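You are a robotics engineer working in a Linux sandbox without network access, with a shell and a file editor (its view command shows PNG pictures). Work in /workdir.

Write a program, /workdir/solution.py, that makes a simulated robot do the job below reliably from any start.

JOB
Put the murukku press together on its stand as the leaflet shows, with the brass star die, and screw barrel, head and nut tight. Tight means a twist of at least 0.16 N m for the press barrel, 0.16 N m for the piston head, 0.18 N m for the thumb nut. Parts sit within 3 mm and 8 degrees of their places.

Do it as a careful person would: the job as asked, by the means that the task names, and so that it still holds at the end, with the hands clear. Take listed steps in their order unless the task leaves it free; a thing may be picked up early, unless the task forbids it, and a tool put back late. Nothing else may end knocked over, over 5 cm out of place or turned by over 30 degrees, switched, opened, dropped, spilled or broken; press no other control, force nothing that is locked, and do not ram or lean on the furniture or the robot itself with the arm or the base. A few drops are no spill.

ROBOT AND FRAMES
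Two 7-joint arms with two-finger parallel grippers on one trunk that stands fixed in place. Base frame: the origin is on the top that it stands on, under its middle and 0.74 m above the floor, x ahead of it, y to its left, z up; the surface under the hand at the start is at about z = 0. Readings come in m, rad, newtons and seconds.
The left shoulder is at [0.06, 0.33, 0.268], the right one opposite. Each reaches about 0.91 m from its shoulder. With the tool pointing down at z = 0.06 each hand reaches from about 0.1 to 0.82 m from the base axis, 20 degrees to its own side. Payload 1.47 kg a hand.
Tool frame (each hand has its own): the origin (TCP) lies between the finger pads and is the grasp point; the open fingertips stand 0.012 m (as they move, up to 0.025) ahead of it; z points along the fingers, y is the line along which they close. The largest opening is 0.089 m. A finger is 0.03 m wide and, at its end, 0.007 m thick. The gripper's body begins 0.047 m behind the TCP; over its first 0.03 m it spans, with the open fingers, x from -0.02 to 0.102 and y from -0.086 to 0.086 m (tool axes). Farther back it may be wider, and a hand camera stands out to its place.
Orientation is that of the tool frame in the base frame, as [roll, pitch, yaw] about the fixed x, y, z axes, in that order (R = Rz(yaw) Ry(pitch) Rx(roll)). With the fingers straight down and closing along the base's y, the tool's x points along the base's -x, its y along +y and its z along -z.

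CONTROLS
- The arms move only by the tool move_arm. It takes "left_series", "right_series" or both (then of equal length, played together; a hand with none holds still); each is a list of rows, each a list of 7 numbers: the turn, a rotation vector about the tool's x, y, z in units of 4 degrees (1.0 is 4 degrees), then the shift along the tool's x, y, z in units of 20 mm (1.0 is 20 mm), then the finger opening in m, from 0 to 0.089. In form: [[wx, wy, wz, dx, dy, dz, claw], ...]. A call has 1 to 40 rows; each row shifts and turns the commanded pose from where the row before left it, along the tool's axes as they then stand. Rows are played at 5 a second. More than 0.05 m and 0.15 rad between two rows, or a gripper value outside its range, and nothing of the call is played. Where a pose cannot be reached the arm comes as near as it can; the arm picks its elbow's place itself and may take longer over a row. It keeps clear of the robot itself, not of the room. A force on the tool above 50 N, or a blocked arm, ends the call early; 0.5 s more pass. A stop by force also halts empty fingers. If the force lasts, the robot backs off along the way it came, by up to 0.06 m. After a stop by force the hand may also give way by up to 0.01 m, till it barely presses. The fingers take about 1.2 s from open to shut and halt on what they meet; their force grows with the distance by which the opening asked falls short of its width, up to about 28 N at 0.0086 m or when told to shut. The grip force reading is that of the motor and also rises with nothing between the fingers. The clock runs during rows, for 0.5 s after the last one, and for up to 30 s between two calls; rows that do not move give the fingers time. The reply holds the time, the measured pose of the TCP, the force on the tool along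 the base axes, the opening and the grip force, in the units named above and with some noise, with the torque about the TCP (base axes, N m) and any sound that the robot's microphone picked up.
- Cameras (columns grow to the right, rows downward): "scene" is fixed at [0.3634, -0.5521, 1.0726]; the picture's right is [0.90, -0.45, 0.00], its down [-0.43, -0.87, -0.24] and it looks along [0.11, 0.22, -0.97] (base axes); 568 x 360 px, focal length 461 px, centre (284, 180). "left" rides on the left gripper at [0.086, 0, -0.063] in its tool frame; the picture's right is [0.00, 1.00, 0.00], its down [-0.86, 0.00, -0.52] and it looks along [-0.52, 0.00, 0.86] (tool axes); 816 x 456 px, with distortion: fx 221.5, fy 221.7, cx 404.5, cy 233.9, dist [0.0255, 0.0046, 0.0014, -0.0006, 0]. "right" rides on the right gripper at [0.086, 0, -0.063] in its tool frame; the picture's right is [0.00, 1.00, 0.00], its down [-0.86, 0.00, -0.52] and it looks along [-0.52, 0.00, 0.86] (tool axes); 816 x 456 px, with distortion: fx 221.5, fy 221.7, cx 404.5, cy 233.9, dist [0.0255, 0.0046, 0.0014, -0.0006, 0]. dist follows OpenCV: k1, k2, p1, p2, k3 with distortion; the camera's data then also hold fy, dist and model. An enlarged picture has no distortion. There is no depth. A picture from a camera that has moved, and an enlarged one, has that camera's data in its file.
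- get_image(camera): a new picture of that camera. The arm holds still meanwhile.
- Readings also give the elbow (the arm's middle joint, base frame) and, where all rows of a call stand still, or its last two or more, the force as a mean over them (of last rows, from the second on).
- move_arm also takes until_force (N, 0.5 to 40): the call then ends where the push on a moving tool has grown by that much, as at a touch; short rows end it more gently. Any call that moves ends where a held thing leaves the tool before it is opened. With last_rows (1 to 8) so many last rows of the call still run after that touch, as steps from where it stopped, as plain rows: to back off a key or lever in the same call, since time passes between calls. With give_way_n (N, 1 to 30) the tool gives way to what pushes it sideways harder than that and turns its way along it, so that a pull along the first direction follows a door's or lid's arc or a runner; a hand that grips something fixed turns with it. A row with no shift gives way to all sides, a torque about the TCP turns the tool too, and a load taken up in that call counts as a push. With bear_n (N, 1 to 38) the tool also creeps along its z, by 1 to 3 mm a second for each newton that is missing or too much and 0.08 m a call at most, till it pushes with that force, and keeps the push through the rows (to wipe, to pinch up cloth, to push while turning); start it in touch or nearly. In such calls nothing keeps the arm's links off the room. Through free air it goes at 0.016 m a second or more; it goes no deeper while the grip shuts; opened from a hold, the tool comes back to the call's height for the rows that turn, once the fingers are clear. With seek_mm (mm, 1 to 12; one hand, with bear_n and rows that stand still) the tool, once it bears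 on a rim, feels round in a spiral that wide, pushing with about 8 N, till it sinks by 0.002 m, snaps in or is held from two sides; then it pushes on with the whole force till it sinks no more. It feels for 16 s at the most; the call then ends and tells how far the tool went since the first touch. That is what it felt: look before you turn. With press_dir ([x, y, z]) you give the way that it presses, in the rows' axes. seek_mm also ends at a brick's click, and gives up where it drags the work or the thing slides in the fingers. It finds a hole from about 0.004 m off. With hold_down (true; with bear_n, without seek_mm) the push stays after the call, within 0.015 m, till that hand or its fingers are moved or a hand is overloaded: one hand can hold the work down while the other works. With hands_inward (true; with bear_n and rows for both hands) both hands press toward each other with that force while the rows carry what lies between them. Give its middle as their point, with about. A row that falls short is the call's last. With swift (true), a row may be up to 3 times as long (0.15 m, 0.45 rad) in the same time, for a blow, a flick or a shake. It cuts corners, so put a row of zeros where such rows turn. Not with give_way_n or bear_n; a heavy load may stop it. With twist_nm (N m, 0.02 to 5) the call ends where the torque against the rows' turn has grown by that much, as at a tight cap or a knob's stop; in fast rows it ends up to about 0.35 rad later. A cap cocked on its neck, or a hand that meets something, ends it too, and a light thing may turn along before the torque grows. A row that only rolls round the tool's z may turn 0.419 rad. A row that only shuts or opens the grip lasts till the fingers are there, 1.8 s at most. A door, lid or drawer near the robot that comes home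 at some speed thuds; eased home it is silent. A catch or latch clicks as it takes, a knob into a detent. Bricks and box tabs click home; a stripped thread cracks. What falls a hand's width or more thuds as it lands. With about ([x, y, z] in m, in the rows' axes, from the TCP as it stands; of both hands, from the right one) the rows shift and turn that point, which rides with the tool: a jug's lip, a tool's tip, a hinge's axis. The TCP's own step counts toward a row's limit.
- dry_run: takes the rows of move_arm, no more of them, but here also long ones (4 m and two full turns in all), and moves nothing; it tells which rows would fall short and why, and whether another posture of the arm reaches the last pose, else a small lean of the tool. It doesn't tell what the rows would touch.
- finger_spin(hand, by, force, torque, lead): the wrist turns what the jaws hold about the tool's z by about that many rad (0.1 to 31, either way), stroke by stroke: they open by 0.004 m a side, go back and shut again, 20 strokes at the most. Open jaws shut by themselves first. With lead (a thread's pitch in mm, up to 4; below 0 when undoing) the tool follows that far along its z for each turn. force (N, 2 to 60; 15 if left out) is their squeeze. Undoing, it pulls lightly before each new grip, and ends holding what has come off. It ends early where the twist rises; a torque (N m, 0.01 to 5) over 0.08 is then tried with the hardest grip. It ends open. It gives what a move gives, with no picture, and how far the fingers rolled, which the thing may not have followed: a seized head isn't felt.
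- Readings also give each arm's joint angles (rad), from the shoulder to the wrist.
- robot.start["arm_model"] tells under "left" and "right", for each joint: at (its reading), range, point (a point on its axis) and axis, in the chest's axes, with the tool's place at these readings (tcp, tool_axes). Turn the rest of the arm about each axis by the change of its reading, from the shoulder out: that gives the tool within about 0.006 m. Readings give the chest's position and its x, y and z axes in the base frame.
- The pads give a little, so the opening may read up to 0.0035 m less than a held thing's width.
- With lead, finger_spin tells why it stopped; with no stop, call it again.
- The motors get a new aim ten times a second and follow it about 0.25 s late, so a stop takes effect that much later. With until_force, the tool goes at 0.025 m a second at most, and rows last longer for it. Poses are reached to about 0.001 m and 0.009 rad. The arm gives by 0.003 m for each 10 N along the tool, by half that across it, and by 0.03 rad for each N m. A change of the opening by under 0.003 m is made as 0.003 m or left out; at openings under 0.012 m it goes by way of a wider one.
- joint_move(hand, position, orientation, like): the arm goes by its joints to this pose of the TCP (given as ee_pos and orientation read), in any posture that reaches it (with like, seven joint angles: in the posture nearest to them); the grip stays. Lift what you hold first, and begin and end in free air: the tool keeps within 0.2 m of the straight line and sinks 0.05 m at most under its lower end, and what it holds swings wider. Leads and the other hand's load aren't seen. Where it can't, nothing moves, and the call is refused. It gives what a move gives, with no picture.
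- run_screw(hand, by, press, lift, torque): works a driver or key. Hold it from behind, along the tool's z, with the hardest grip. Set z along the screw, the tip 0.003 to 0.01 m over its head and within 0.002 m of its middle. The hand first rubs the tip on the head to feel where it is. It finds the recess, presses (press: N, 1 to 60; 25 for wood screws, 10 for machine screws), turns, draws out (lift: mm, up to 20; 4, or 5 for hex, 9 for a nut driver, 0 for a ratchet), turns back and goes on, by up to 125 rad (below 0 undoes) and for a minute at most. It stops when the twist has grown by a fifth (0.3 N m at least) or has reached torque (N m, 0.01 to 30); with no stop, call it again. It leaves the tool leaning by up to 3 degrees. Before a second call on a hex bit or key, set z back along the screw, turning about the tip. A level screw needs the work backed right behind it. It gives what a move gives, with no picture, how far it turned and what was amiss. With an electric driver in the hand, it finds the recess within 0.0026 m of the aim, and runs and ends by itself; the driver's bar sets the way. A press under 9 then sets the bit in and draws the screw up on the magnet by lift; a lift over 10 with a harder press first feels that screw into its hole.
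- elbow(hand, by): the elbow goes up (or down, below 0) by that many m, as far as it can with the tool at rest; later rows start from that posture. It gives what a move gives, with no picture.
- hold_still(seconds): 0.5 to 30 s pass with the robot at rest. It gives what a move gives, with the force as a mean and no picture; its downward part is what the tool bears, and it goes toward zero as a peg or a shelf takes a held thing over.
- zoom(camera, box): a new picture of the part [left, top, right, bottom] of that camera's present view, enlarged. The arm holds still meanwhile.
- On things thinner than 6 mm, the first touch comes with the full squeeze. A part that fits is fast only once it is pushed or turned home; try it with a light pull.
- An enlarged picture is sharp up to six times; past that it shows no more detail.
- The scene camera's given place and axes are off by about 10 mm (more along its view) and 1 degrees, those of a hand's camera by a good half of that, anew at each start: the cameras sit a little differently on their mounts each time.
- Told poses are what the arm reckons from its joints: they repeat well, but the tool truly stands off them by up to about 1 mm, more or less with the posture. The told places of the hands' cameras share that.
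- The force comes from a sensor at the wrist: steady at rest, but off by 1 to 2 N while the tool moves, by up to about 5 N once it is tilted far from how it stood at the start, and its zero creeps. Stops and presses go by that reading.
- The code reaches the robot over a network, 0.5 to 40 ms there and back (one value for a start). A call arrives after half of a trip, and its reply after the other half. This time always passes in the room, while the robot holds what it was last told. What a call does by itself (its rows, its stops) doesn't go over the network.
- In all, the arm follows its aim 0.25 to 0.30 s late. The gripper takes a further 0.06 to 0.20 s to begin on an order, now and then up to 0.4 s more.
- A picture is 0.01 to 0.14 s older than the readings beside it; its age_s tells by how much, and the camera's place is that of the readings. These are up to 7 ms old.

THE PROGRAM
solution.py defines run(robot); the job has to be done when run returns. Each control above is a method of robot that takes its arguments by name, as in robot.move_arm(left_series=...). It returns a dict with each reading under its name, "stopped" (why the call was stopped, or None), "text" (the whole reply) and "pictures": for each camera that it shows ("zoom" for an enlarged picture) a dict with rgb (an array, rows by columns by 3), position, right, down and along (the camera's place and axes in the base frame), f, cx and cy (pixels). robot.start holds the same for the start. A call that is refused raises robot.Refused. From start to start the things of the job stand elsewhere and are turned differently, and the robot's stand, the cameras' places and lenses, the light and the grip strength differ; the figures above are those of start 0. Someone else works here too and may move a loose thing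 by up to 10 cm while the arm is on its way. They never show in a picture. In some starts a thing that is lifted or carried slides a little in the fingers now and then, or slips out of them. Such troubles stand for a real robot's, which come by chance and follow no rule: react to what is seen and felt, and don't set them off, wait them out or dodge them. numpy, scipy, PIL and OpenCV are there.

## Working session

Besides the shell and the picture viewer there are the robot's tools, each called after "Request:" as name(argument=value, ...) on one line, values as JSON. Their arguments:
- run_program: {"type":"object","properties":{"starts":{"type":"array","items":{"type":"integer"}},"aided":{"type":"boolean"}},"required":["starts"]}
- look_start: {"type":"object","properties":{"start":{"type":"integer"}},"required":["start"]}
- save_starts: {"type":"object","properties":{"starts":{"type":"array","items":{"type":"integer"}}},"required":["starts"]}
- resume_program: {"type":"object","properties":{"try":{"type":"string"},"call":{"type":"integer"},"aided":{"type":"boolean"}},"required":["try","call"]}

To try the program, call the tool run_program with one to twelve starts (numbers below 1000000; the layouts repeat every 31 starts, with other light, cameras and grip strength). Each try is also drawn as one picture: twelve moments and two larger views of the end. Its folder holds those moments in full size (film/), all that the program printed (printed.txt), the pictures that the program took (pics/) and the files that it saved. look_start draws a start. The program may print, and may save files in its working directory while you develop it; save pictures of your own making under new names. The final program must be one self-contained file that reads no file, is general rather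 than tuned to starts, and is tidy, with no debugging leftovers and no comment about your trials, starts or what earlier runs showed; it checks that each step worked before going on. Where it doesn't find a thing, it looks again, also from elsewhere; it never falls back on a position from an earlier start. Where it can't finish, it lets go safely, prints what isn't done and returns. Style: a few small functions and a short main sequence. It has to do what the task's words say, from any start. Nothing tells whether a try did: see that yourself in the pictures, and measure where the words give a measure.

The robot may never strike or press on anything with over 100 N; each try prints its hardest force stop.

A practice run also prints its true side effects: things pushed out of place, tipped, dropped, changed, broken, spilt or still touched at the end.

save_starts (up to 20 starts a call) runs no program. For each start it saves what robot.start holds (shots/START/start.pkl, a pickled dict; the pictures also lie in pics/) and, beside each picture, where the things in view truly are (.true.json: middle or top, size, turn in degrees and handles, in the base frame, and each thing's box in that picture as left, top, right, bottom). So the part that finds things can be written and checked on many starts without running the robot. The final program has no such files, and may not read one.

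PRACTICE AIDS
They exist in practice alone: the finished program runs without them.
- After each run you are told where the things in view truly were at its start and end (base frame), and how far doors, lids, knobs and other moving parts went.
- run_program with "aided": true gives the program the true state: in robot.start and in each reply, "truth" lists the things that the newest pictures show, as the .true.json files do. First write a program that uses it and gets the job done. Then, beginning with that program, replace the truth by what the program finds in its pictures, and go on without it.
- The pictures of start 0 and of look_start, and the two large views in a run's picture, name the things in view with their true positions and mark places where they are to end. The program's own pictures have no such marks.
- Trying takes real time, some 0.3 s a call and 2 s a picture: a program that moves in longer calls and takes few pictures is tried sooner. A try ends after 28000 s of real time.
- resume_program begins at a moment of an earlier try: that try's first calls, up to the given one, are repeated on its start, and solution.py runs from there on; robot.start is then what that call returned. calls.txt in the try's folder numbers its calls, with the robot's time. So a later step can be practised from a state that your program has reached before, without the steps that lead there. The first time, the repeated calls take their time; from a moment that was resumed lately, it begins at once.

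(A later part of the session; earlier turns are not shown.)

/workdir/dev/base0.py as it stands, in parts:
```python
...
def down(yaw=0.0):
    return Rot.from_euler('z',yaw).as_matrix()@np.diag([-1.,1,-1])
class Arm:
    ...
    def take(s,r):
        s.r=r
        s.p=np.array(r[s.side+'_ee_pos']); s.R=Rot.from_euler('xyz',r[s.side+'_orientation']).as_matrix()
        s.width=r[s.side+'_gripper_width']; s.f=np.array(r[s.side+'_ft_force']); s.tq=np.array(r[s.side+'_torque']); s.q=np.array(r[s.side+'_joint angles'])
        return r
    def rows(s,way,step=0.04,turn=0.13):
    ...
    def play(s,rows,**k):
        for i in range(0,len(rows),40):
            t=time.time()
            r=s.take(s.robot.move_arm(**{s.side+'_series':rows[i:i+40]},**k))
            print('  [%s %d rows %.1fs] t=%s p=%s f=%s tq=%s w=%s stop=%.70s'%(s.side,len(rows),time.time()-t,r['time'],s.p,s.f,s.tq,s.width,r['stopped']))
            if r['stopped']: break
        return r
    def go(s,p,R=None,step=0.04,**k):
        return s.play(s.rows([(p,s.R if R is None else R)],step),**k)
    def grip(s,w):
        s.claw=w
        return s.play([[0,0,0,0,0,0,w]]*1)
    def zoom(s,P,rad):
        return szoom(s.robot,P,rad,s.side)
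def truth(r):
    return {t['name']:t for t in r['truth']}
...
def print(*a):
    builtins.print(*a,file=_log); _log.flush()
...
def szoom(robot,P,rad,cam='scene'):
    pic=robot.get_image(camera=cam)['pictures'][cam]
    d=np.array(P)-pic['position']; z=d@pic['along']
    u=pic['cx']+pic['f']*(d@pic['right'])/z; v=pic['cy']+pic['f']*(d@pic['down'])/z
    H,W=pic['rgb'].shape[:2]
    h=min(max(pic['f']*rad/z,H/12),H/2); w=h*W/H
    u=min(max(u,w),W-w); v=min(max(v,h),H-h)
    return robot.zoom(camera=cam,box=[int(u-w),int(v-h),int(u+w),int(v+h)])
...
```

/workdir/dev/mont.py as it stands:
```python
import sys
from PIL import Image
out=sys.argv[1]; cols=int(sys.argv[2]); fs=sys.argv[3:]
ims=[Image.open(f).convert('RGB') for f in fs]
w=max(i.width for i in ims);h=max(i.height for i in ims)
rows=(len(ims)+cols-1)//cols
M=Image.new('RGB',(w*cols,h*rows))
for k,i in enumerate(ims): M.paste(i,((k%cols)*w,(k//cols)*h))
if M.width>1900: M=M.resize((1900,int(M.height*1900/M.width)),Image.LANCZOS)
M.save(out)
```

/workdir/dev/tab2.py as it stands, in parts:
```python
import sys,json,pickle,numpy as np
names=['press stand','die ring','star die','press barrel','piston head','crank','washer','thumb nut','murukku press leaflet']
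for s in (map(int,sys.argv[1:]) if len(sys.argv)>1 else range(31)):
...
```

View /workdir/dev/a.png

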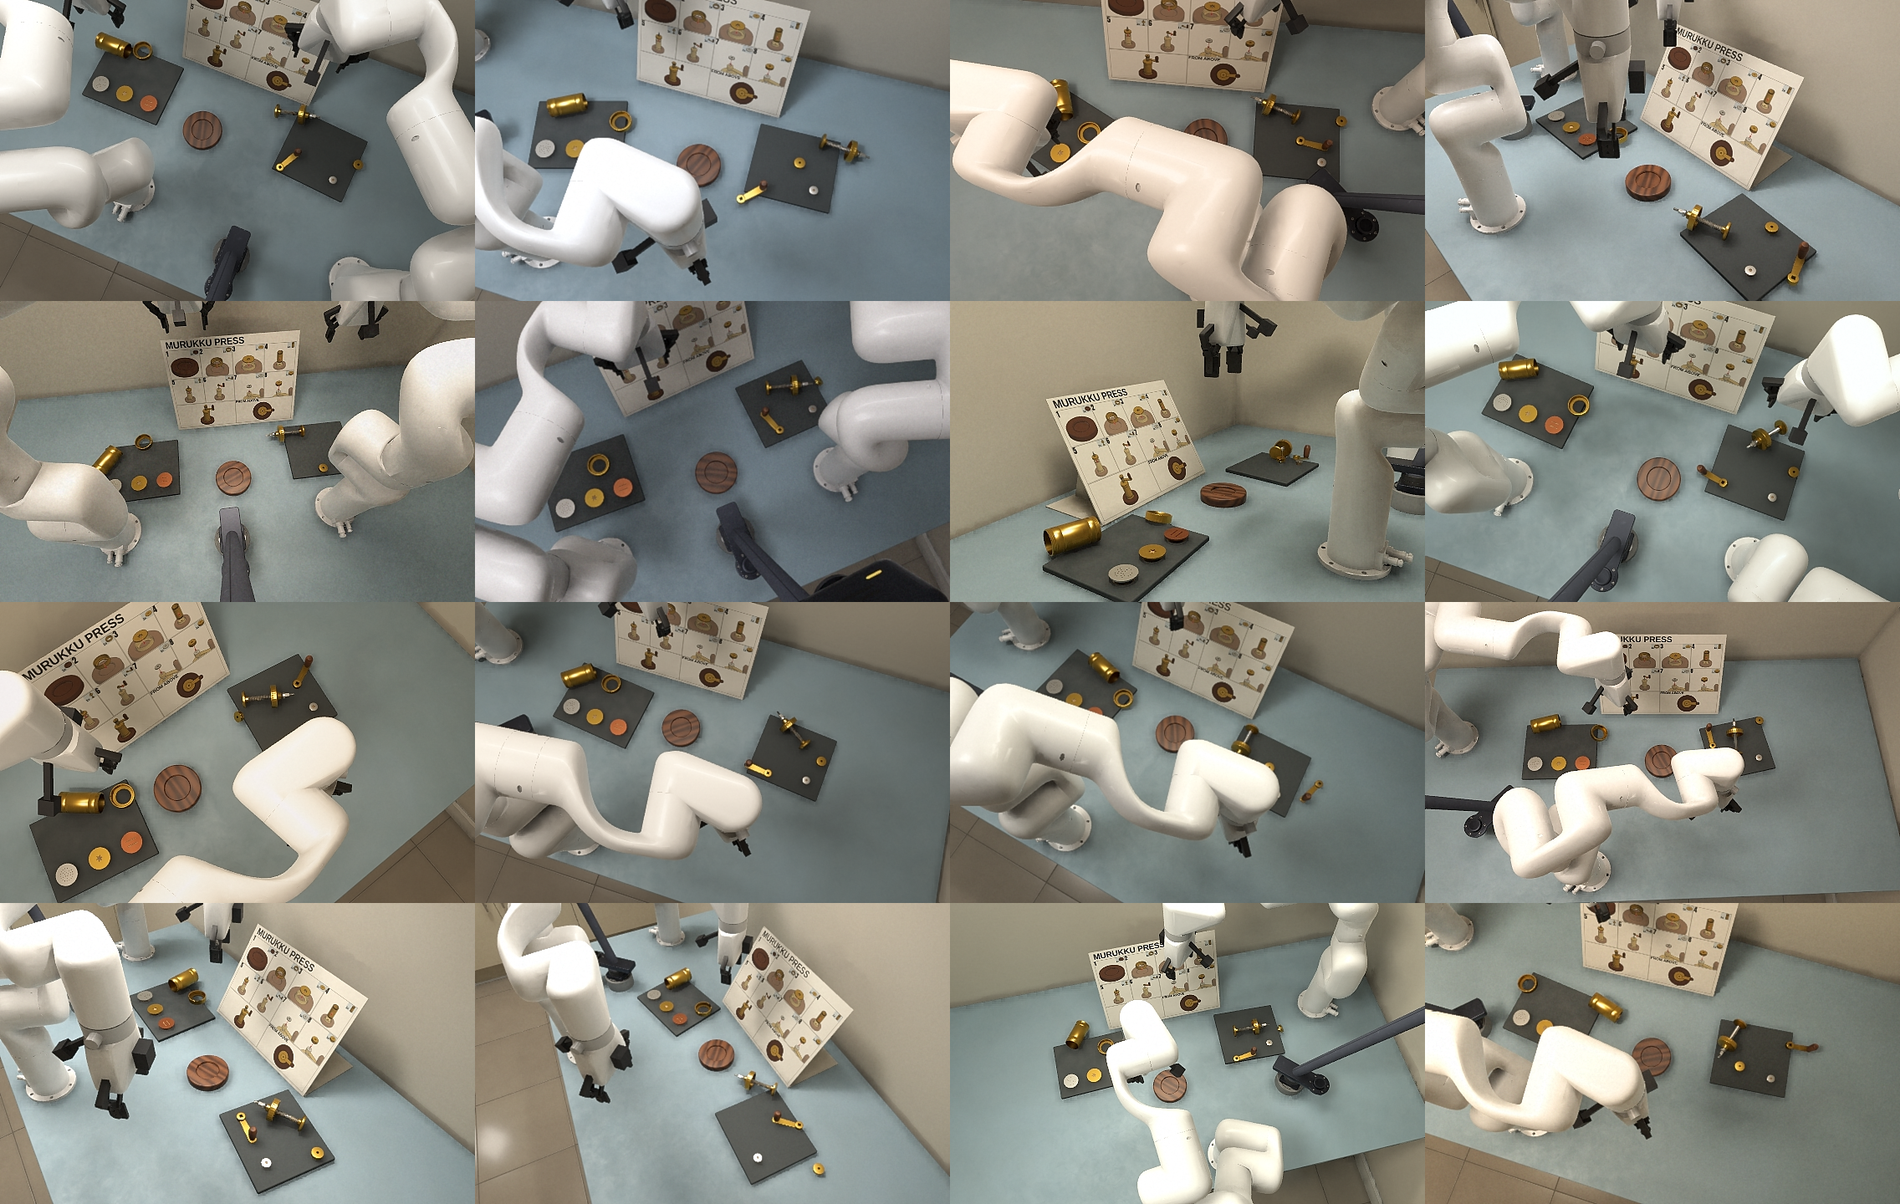

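```bash
cd /workdir; cat > dev/util.py <<'E'
import json,pickle,numpy as np,cv2,sys,os
from PIL import Image
sys.path.insert(0,'/workdir/dev')
np.set_printoptions(precision=4,suppress=True,linewidth=160)
def load(s):
    d=pickle.load(open(f'/workdir/shots/{s}/start.pkl','rb'))
    if 'pictures' not in d: d['pictures']={c:d[c] for c in('scene','left','right')}
    return d
def true(s):
    T={}
    for ss in {s,s%31,s%31+31}:
      for c in ['scene','left','right']:
        f=f'/workdir/shots/{ss}/pics/000_{c}.true.json'
        if os.path.exists(f):
            for t in json.load(open(f))['things']: T[t['name']]=t
    return T
def proj(pic,P):
    d=np.asarray(P)-pic['position']; z=d@pic['along']
    x=(d@pic['right'])/z; y=(d@pic['down'])/z
    if 'dist' in pic:
        k1,k2,p1,p2,_=pic['dist']; r=x*x+y*y; g=1+k1*r+k2*r*r
        x,y=x*g+2*p1*x*y+p2*(r+2*x*x),y*g+p1*(r+2*y*y)+2*p2*x*y
    return np.stack([pic['cx']+pic['f']*x,pic['cy']+pic.get('fy',pic['f'])*y],-1)
def loadpic(path):
    d=json.load(open(path.replace('.png','.json')))
    d={k:(np.array(v) if isinstance(v,list) else v) for k,v in d.items()}
    d['rgb']=np.array(Image.open(path).convert('RGB')); return d
def grid(ims,cols,out,maxw=1900):
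    w=max(i.shape[1] for i in ims);h=max(i.shape[0] for i in ims); rows=-(-len(ims)//cols)
    M=np.zeros((h*rows,w*cols,3),np.uint8)
    for k,i in enumerate(ims):
        if i.ndim==2: i=np.dstack([i]*3)
        M[(k//cols)*h:(k//cols)*h+i.shape[0],(k%cols)*w:(k%cols)*w+i.shape[1]]=i
    if M.shape[1]>maxw: M=cv2.resize(M,(maxw,int(M.shape[0]*maxw/M.shape[1])),interpolation=cv2.INTER_AREA)
    Image.fromarray(M).save(out)
E
python3 - <<'E'
import sys; sys.path.insert(0,'/workdir/dev')
from util import *
ims=[]
for s in [1,5,7,21,24,3]:
    d=load(s); t=true(s)['murukku press leaflet']; a=np.radians(t['yaw']); R=np.array([[np.cos(a),-np.sin(a),0],[np.sin(a),np.cos(a),0],[0,0,1]]); c=np.array([*t['centre'][:2],0])
    pic=d['pictures']['scene']; im=cv2.resize(pic['rgb'],None,fx=1.5,fy=1.5)
    for pts,col in [([[-.21,-.0965,0],[.21,-.0965,0],[.21,.03,.265],[-.21,.03,.265]],(255,0,0)),([[-.21,-.0965,0],[.21,-.0965,0],[.21,.0965,0],[-.21,.0965,0]],(0,255,0)),([[-.7,.15,0],[.7,.15,0]],(0,0,255))]:
        cv2.polylines(im,[np.int32(proj(pic,np.array(pts)@R.T+c)*1.5)],True,col,1)
    ims.append(im)
grid(ims,3,'/workdir/dev/a.png')
E
```

```text
(no output)
```

View /workdir/dev/a.png

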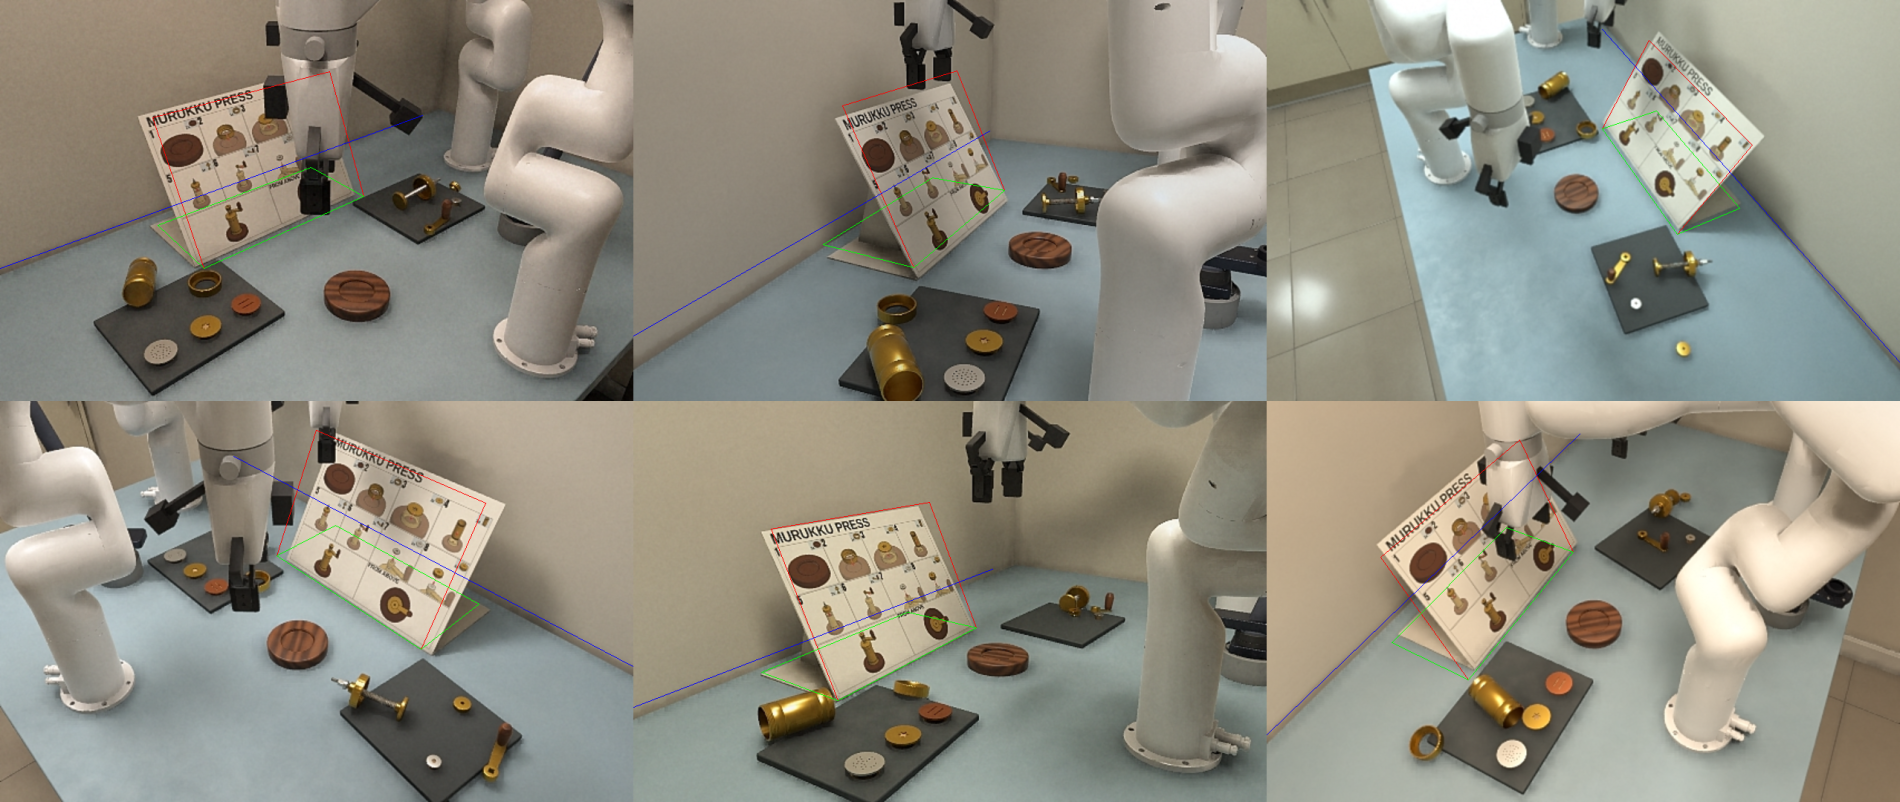

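```bash
cd /workdir; python3 - <<'E'
import sys; sys.path.insert(0,'/workdir/dev')
from util import *
def samp(pic,P):
    uv=proj(pic,P); out=[]
    for (u,v),p in zip(uv,P):
        if 5<u<811 and 5<v<270 and (p-pic['position'])@pic['along']>0.05: out.append(pic['rgb'][int(v),int(u)])
    return np.median(out,0) if len(out)>3 else None
def lc(c): return np.array([np.log(c[0]/c[1]),np.log(c[2]/c[1])])
rng=np.random.default_rng(0)
for s in range(0,31,2):
    d=load(s);T=true(s)
    for cam in['left','right']:
        pic=d['pictures'][cam]; S=np.array(T['press stand']['centre']); a=rng.uniform(0,6.28,60); U=np.c_[np.cos(a),np.sin(a),0*a]
        tab=samp(pic,S+U*0.09-[0,0,.011])
        if tab is None: continue
        o='%2d %s tab %s %s'%(s,cam[0],tab.astype(int),lc(tab).round(2))
        for n,r,z in[('press stand',.04,.011),('star die',.015,.001),('ribbon die',.012,.001),('sev die',.018,.001),('crank board',.085,.001),('press barrel',.012,0)]:
            if n in T:
                c=samp(pic,np.array(T[n]['centre'])+U*r+[0,0,z])
                if c is not None: o+=' |%s %d %s'%(n.replace('press ','')[:4],c[1],(lc(c+1)-lc(tab)).round(2))
        t=T['murukku press leaflet'];y=np.radians(t['yaw']);R=np.array([[np.cos(y),-np.sin(y),0],[np.sin(y),np.cos(y),0],[0,0,1]]);h=rng.uniform(.02,.15,60)
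        c=samp(pic,np.c_[rng.uniform(-.2,.2,60),-.0965+h*.53,h]@R.T+[*t['centre'][:2],0])
        if c is not None:o+=' |leaf %d %s'%(c[1],(lc(c+1)-lc(tab)).round(2))
        print(o)
E
python3 dev/mont.py dev/a.png 4 $(for s in 1 2 5 7 11 13 20 22; do echo shots/$s/pics/000_left.png shots/$s/pics/000_right.png; done)
```

```text
 0 l tab [183 200 199] [-0.09 -0.01] |stan 95 [ 0.47 -0.31] |ribb 150 [ 0.55 -0.44] |cran 87 [ 0.07 -0.07] |leaf 211 [ 0.13 -0.09]
 0 r tab [183 204 205] [-0.11  0.  ] |stan 103 [ 0.48 -0.38] |ribb 88 [ 0.68 -0.54] |leaf 212 [ 0.14 -0.1 ]
 4 r tab [159 176 180] [-0.1   0.02] |stan 125 [ 0.38 -0.21] |cran 82 [ 0.08 -0.06] |leaf 170 [ 0.14 -0.13]
 6 l tab [186 191 184] [-0.03 -0.04] |stan 97 [ 0.46 -0.33] |cran 81 [ 0.06 -0.06] |leaf 208 [ 0.13 -0.11]
 6 r tab [184 206 216] [-0.11  0.05] |stan 96 [ 0.47 -0.26] |star 130 [ 0.36 -0.89] |ribb 100 [ 0.65 -0.54] |sev  126 [ 0.14 -0.1 ] |barr 155 [ 0.35 -0.98] |leaf 229 [ 0.14 -0.09]
 8 l tab [155 173 177] [-0.11  0.03] |stan 81 [ 0.54 -0.41] |ribb 109 [ 0.5  -0.32] |barr 111 [ 0.26 -0.82] |leaf 218 [ 0.14 -0.1 ]
 8 r tab [181 185 180] [-0.02 -0.03] |stan 106 [ 0.4  -0.27] |ribb 92 [ 0.66 -0.55] |barr 175 [ 0.26 -0.81] |leaf 197 [ 0.13 -0.11]
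10 l tab [146 157 156] [-0.07 -0.01] |stan 84 [ 0.43 -0.19] |cran 72 [ 0.06 -0.12] |barr 197 [ 0.24 -0.64] |leaf 172 [ 0.13 -0.12]
10 r tab [152 160 155] [-0.05 -0.03] |stan 96 [ 0.47 -0.24] |cran 83 [ 0.08 -0.07] |leaf 169 [ 0.12 -0.11]
12 l tab [148 159 153] [-0.07 -0.04] |stan 88 [ 0.44 -0.31] |star 130 [ 0.34 -0.99] |ribb 120 [ 0.61 -0.54] |sev  147 [ 0.14 -0.12] |cran 74 [ 0.15 -0.22] |barr 120 [ 0.37 -1.07] |leaf 160 [ 0.13 -0.11]
12 r tab [137 145 141] [-0.05 -0.02] |stan 78 [ 0.42 -0.31] |star 91 [ 0.41 -1.1 ] |ribb 56 [ 0.7  -0.65] |cran 66 [ 0.07 -0.09] |barr 116 [ 0.36 -0.98] |leaf 162 [ 0.13 -0.11]
14 l tab [151 164 159] [-0.08 -0.03] |stan 61 [ 0.56 -0.2 ] |cran 75 [ 0.06 -0.17] |barr 154 [ 0.29 -0.92] |leaf 190 [ 0.12 -0.11]
16 l tab [156 159 153] [-0.02 -0.04] |stan 79 [ 0.38 -0.22] |star 226 [ 0.14 -0.62] |ribb 164 [ 0.46 -0.41] |cran 74 [ 0.08 -0.07] |barr 101 [ 0.38 -1.06] |leaf 183 [ 0.14 -0.1 ]
16 r tab [164 123  98] [ 0.29 -0.23] |stan 83 [ 0.34 -0.23] |ribb 44 [ 0.78 -0.81] |cran 64 [ 0.08 -0.08] |leaf 138 [ 0.12 -0.09]
18 l tab [164 173 170] [-0.05 -0.02] |stan 82 [ 0.5  -0.36] |star 247 [ 0.08 -0.36] |ribb 187 [ 0.36 -0.35] |sev  248 [ 0.08 -0.  ] |cran 66 [ 0.1  -0.13] |barr 152 [ 0.32 -0.92] |leaf 184 [ 0.14 -0.1 ]
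18 r tab [174 197 205] [-0.12  0.04] |stan 111 [ 0.4  -0.24] |star 139 [ 0.35 -1.01] |ribb 104 [ 0.65 -0.53] |cran 80 [ 0.05 -0.1 ] |barr 133 [ 0.31 -1.13] |leaf 218 [ 0.13 -0.12]
20 l tab [167 180 177] [-0.07 -0.02] |stan 82 [ 0.5  -0.32] |star 195 [ 0.3  -0.87] |ribb 199 [ 0.32 -0.3 ] |sev  201 [ 0.14 -0.11] |barr 155 [ 0.35 -1.04] |leaf 228 [ 0.12 -0.1 ]
20 r tab [198 205 190] [-0.03 -0.08] |stan 126 [ 0.33 -0.21] |star 160 [ 0.36 -0.96] |ribb 110 [ 0.64 -0.51] |sev  190 [ 0.16 -0.15] |cran 96 [ 0.08 -0.06] |leaf 235 [ 0.11 -0.1 ]
24 l tab [159 168 157] [-0.06 -0.07] |stan 92 [ 0.4  -0.27] |star 146 [ 0.35 -0.99] |ribb 122 [ 0.62 -0.55] |sev  162 [ 0.15 -0.11] |cran 75 [ 0.07 -0.05] |barr 133 [ 0.35 -0.94] |leaf 200 [ 0.14 -0.09]
24 r tab [160 172 163] [-0.07 -0.05] |stan 105 [ 0.36 -0.22] |cran 76 [ 0.07 -0.09] |leaf 209 [ 0.13 -0.11]
26 l tab [153 164 156] [-0.07 -0.05] |stan 85 [ 0.49 -0.32] |star 233 [ 0.07 -0.03] |ribb 142 [ 0.55 -0.49] |cran 70 [ 0.07 -0.07] |barr 132 [ 0.36 -1.05] |leaf 182 [ 0.15 -0.1 ]
26 r tab [171 179 172] [-0.05 -0.04] |stan 92 [ 0.49 -0.4 ] |ribb 81 [ 0.69 -0.6 ] |leaf 216 [ 0.13 -0.1 ]
28 l tab [170 193 194] [-0.13  0.01] |stan 100 [ 0.48 -0.33] |cran 79 [ 0.08 -0.06] |leaf 197 [ 0.14 -0.09]
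28 r tab [162 183 183] [-0.12  0.  ] |stan 84 [ 0.43 -0.34] |cran 77 [ 0.07 -0.07] |leaf 188 [ 0.13 -0.09]
30 l tab [165 187 192] [-0.13  0.03] |stan 87 [ 0.51 -0.28] |ribb 234 [ 0.16 -0.2 ] |cran 78 [ 0.06 -0.05] |barr 143 [ 0.37 -1.01] |leaf 199 [ 0.14 -0.1 ]
30 r tab [182 192 191] [-0.05 -0.01] |stan 93 [ 0.51 -0.37] |ribb 79 [ 0.68 -0.55] |cran 84 [ 0.07 -0.11] |leaf 207 [ 0.13 -0.1 ]
```

View /workdir/dev/a.png

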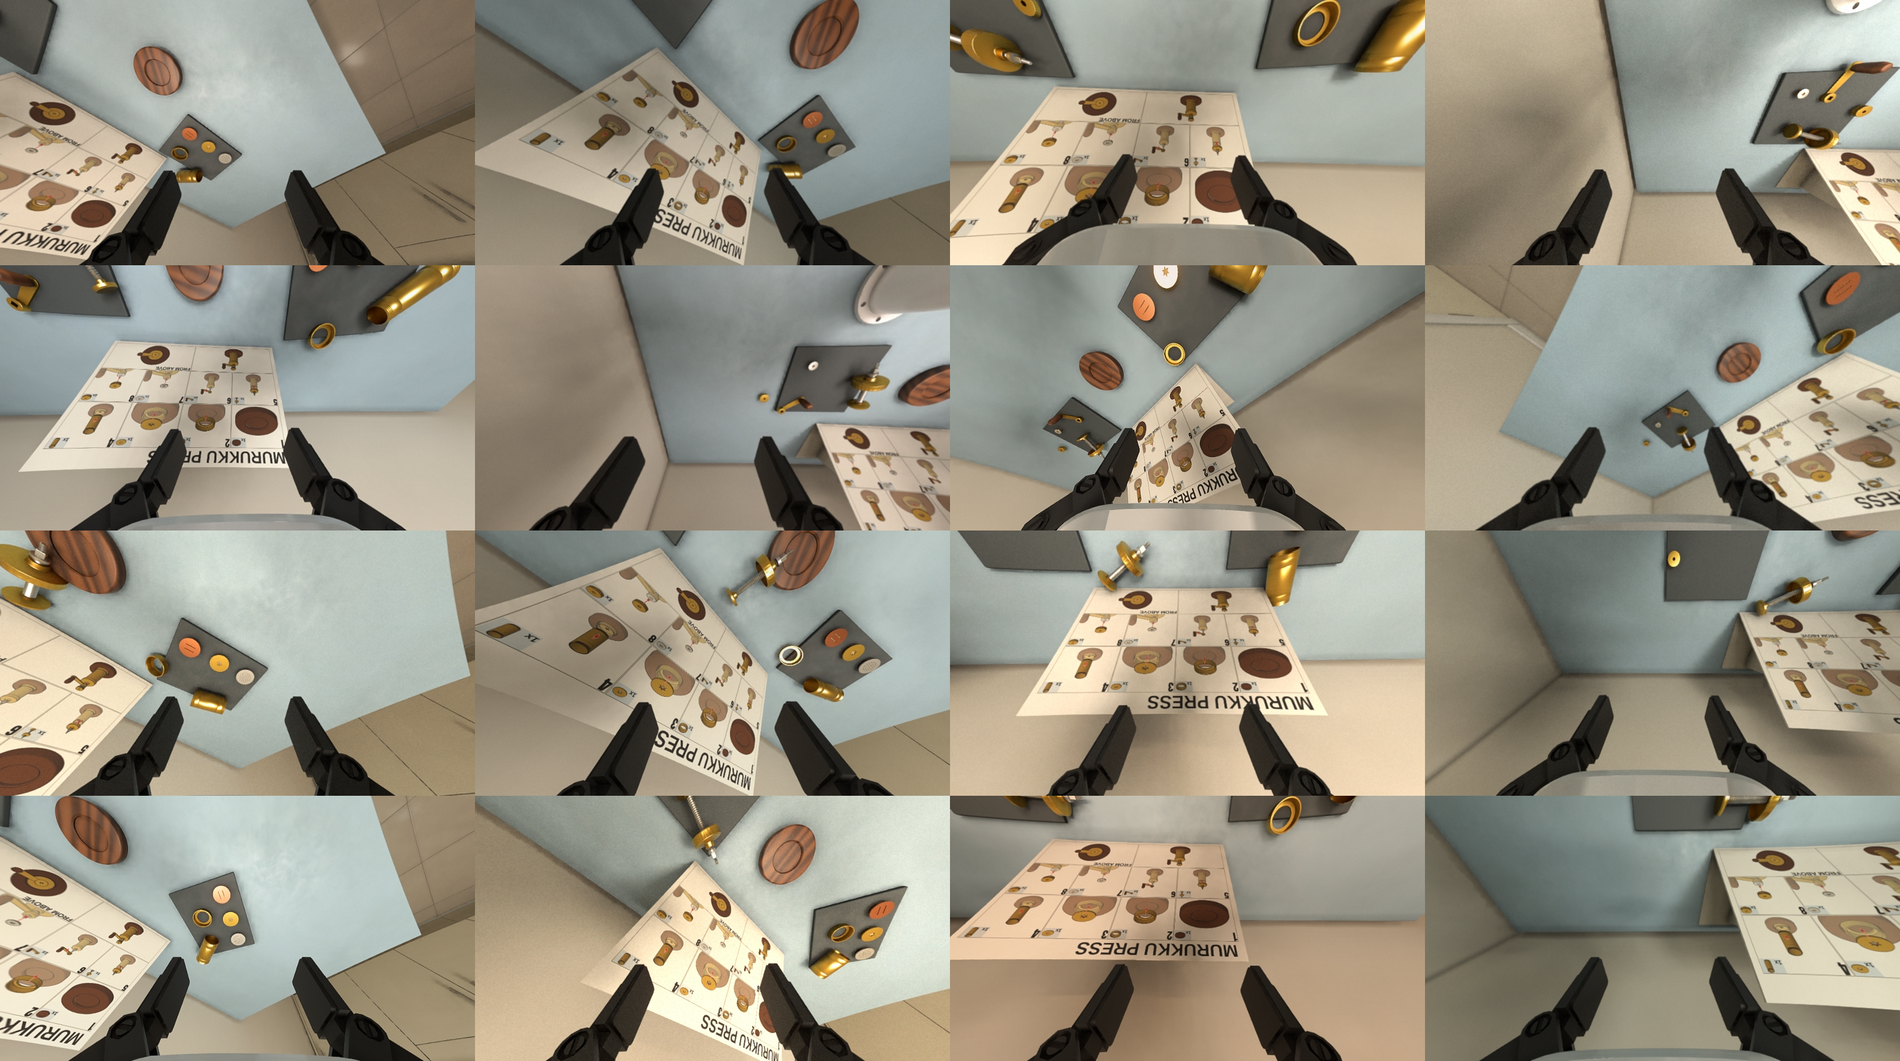

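```bash
cd /workdir; cat dev/base0.py > solution.py; cat >> solution.py <<'E'
def run(robot):
    L,R=Arm(robot,'left'),Arm(robot,'right')
    T=truth(robot.start)
    print('start',L.p,R.p,L.q,R.q)
    L.play(L.rows([([0.36,0.10,0.34],down(0)),([0.33,0.10,0.22],down(0))]))
    for k in range(3):
        r=L.take(robot.hold_still(seconds=0.5)); print('still',L.p,r['left_orientation'])
    for k in range(4):
        L.play([[0,0,0,0.01,0,0,0.089]]); 
    for k in range(3):
        L.play([[0,0,0,-0.025,0.025,0.025,0.089]]); 
    for k in range(2):
        L.play([[0,0,0,0,0,0,0.089]]); 
    L.go([0.33,0.10,0.22],down(0))
    R.play(R.rows([([0.33,-0.33,0.3],down(0)),([0.33,-0.25,0.2],down(np.pi/2))]))
    R.go([0.33,-0.22,0.2],Rot.from_euler('x',0.6).as_matrix()@down(np.pi/2))
    print(R.q)
    R.zoom(L.p+[0,0,0.1],0.17)
    for w in (0.089,0.05,0.02):
        L.grip(w); R.zoom(L.p+[0,0,0.03],0.08)
    L.grip(0.089)
    L.go(L.p,down(-np.pi/2))
    R.zoom(L.p+[0,0,0.1],0.17)
    for w in (0.089,0.058,0.028,0.0):
        L.grip(w); R.zoom(L.p+[0,0,0.03],0.08)
    L.grip(0.089)
    R.go([0.33,-0.3,0.25],down(0))
    for A,c,names,yaws in [(L,[0.34,0.33],['press barrel','die ring','star die','ribbon die'],[-1.57,-3.1,-4.6,-3.1,0]),(R,[0.31,-0.3],['piston head','crank','washer','thumb nut','press stand'],[0,-1.57,-3.1,-4.6])]:
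        for y in yaws:
            A.go([*c,0.16],down(y)); print(A.q)
            for n in names:
                try: A.zoom(T[n]['centre'],max(T[n]['size'])*0.6)
                except Exception as e: print(e)
E
```

```text
(no output)
```

Request:
run_program(starts=[40], aided=true)

```text
start 40: the program ran to its end; ended at 57 s after 134 calls; force stops 0; side effects: none; picture: runs/010_start40/film.png
truly, at the start (base frame, m): press stand middle [0.248, -0.073, 0.011], turned -75.0 degrees; die ring middle [0.39, 0.264, 0.02], turned -33.0 degrees; star die middle [0.271, 0.329, 0.022], turned -105.0 degrees; crank middle [0.275, -0.236, 0.035], turned 84.0 degrees; washer middle [0.267, -0.353, 0.023], turned -99.0 degrees; press barrel middle [0.386, 0.402, 0.037], turned -65.0 degrees; piston head middle [0.352, -0.26, 0.04], turned -62.0 degrees; thumb nut middle [0.325, -0.476, 0.007], turned 94.0 degrees; murukku press leaflet middle [0.582, 0.022, 0.133], turned -88.0 degrees; crank board middle [0.33, -0.302, 0.011], turned -99.0 degrees; ribbon die middle [0.251, 0.251, 0.022], turned -105.0 degrees; die board middle [0.319, 0.316, 0.011], turned -105.0 degrees
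truly, at the end (base frame, m): press stand middle [0.248, -0.073, 0.011], turned -75.0 degrees; die ring middle [0.39, 0.264, 0.02], turned -33.0 degrees; star die middle [0.271, 0.329, 0.022], turned -105.0 degrees; crank middle [0.275, -0.236, 0.035], turned 84.0 degrees; washer middle [0.267, -0.353, 0.023], turned -99.0 degrees; press barrel middle [0.386, 0.402, 0.037], turned -65.0 degrees; piston head middle [0.352, -0.26, 0.04], turned -62.0 degrees; thumb nut middle [0.325, -0.476, 0.007], turned 94.0 degrees; die board middle [0.319, 0.316, 0.011], turned -105.0 degrees; crank board middle [0.33, -0.302, 0.011], turned -99.0 degrees; sev die middle [0.291, 0.406, 0.022], turned -105.0 degrees; ribbon die middle [0.251, 0.251, 0.022], turned -105.0 degrees; murukku press leaflet middle [0.582, 0.022, 0.133], turned -88.0 degrees
```

```bash
cd /workdir; D=runs/010_start40; cut -c1-150 $D/log.txt | sed 's/\[left //; s/stop=None//; s/f=.*w=/w=/' | head -52; python3 dev/mont.py dev/b.png 3 $(ls $D/pics/*_zoom.png | head -9); ls $D/pics/*zoom.png | head -9 | tr '\n' ' '
```

```text
start [0.3904 0.0345 0.3153] [ 0.4475 -0.3259  0.2896] [ 0.567 -0.124  0.152  1.925  0.019  1.34  -2.426] [ 1.148 -0.567 -0.909  2.154 -0.447  1.382 -
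  6 rows 0.8s] t=1.8 p=[0.3293 0.1001 0.2203] w=0.0888 
still [0.3295 0.1003 0.2206] [3.141, 0.0, -3.14]
still [0.3295 0.1003 0.2205] [3.141, 0.0, -3.14]
still [0.3295 0.1003 0.2205] [3.141, 0.0, -3.14]
  1 rows 0.3s] t=5.7 p=[0.3295 0.1003 0.2205] w=0.0888 
  1 rows 0.5s] t=6.5 p=[0.3295 0.1003 0.2205] w=0.0888 
  1 rows 0.3s] t=7.2 p=[0.3295 0.1003 0.2205] w=0.0888 
  1 rows 0.3s] t=8.0 p=[0.3295 0.1003 0.2205] w=0.0888 
  1 rows 0.3s] t=8.8 p=[0.3295 0.1001 0.2194] w=0.0888 
  1 rows 0.3s] t=9.6 p=[0.3302 0.1016 0.2193] w=0.0888 
  1 rows 0.3s] t=10.3 p=[0.33   0.1016 0.2184] w=0.0888 
  1 rows 0.3s] t=11.1 p=[0.33   0.1016 0.2185] w=0.0888 
  1 rows 0.5s] t=11.9 p=[0.33   0.1016 0.2185] w=0.0888 
  1 rows 0.3s] t=12.6 p=[0.3306 0.0995 0.2206] w=0.0888 
  [right 16 rows 1.7s] t=16.4 p=[ 0.3288 -0.2534  0.2054] w=0.0888 
  [right 5 rows 0.5s] t=17.2 p=[ 0.3286 -0.2527  0.2065] w=0.0888 
[ 2.217 -2.023 -0.735  2.501 -1.145  2.41  -3.06 ]
  1 rows 0.3s] t=18.1 p=[0.3306 0.0998 0.2203] w=0.0888 
  1 rows 0.5s] t=19.5 p=[0.3306 0.0998 0.2202] w=0.05 
  1 rows 0.5s] t=21.0 p=[0.3306 0.0998 0.2202] w=0.02 
  1 rows 0.7s] t=22.8 p=[0.3306 0.0998 0.2201] w=0.0888 
  13 rows 1.5s] t=26.0 p=[0.3302 0.0993 0.2191] w=0.0888 
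  1 rows 0.3s] t=26.9 p=[0.3302 0.1001 0.2198] w=0.0888 
  1 rows 0.5s] t=28.4 p=[0.3302 0.1001 0.2198] w=0.058 
  1 rows 0.7s] t=30.0 p=[0.3301 0.1001 0.2197] w=0.0281 
  1 rows 0.7s] t=31.5 p=[0.3301 0.1001 0.2197] w=0.0 
  1 rows 0.9s] t=33.6 p=[0.3301 0.1001 0.2196] w=0.0888 
  [right 12 rows 1.5s] t=36.5 p=[ 0.3302 -0.2999  0.2499] w=0.0888 
  6 rows 0.6s] t=37.7 p=[0.3344 0.2043 0.1934] w=0.0888 
[ 2.353 -2.023 -0.801  2.478 -1.241  2.386 -3.06 ]
  12 rows 0.4s] t=38.9 p=[0.3331 0.2052 0.1943] w=0.0888 
[ 2.356 -2.016 -0.801  2.477 -1.232  2.388 -3.061]
  24 rows 0.5s] t=40.0 p=[0.3331 0.2051 0.1943] w=0.0888 
[ 2.356 -2.016 -0.801  2.477 -1.232  2.388 -3.061]
  12 rows 0.4s] t=41.2 p=[0.3322 0.2047 0.1953] w=0.0888 
[ 2.358 -2.012 -0.798  2.477 -1.227  2.388 -3.067]
  13 rows 1.3s] t=44.7 p=[0.3397 0.3294 0.1601] w=0.0888 
[ 1.489 -1.663 -1.045  2.639 -1.141  1.908 -2.11 ]
  [right 3 rows 0.6s] t=46.3 p=[ 0.3103 -0.2997  0.1595] w=0.0888 
[ 1.538 -1.716 -1.005  2.719 -1.093  1.927 -1.983]
  [right 13 rows 1.4s] t=49.9 p=[ 0.3094 -0.2996  0.1597] w=0.0888 
[ 1.347 -1.436 -0.99   2.756 -0.984  1.655 -0.546]
  [right 12 rows 1.3s] t=53.5 p=[ 0.3102 -0.3002  0.1593] w=0.0888 
[ 1.122 -1.154 -0.904  2.784 -0.813  1.389  0.801]
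  [right 12 rows 1.2s] t=56.9 p=[ 0.3107 -0.3006  0.161 ] w=0.0888 
[ 0.834 -0.923 -0.686  2.82  -0.583  1.18   2.072]
runs/010_start40/pics/021_zoom.png runs/010_start40/pics/024_zoom.png runs/010_start40/pics/027_zoom.png runs/010_start40/pics/030_zoom.png runs/010_start40/pics/035_zoom.png runs/010_start40/pics/038_zoom.png runs/010_start40/pics/042_zoom.png runs/010_start40/pics/045_zoom.png runs/010_start40/pics/048_zoom.png 
```

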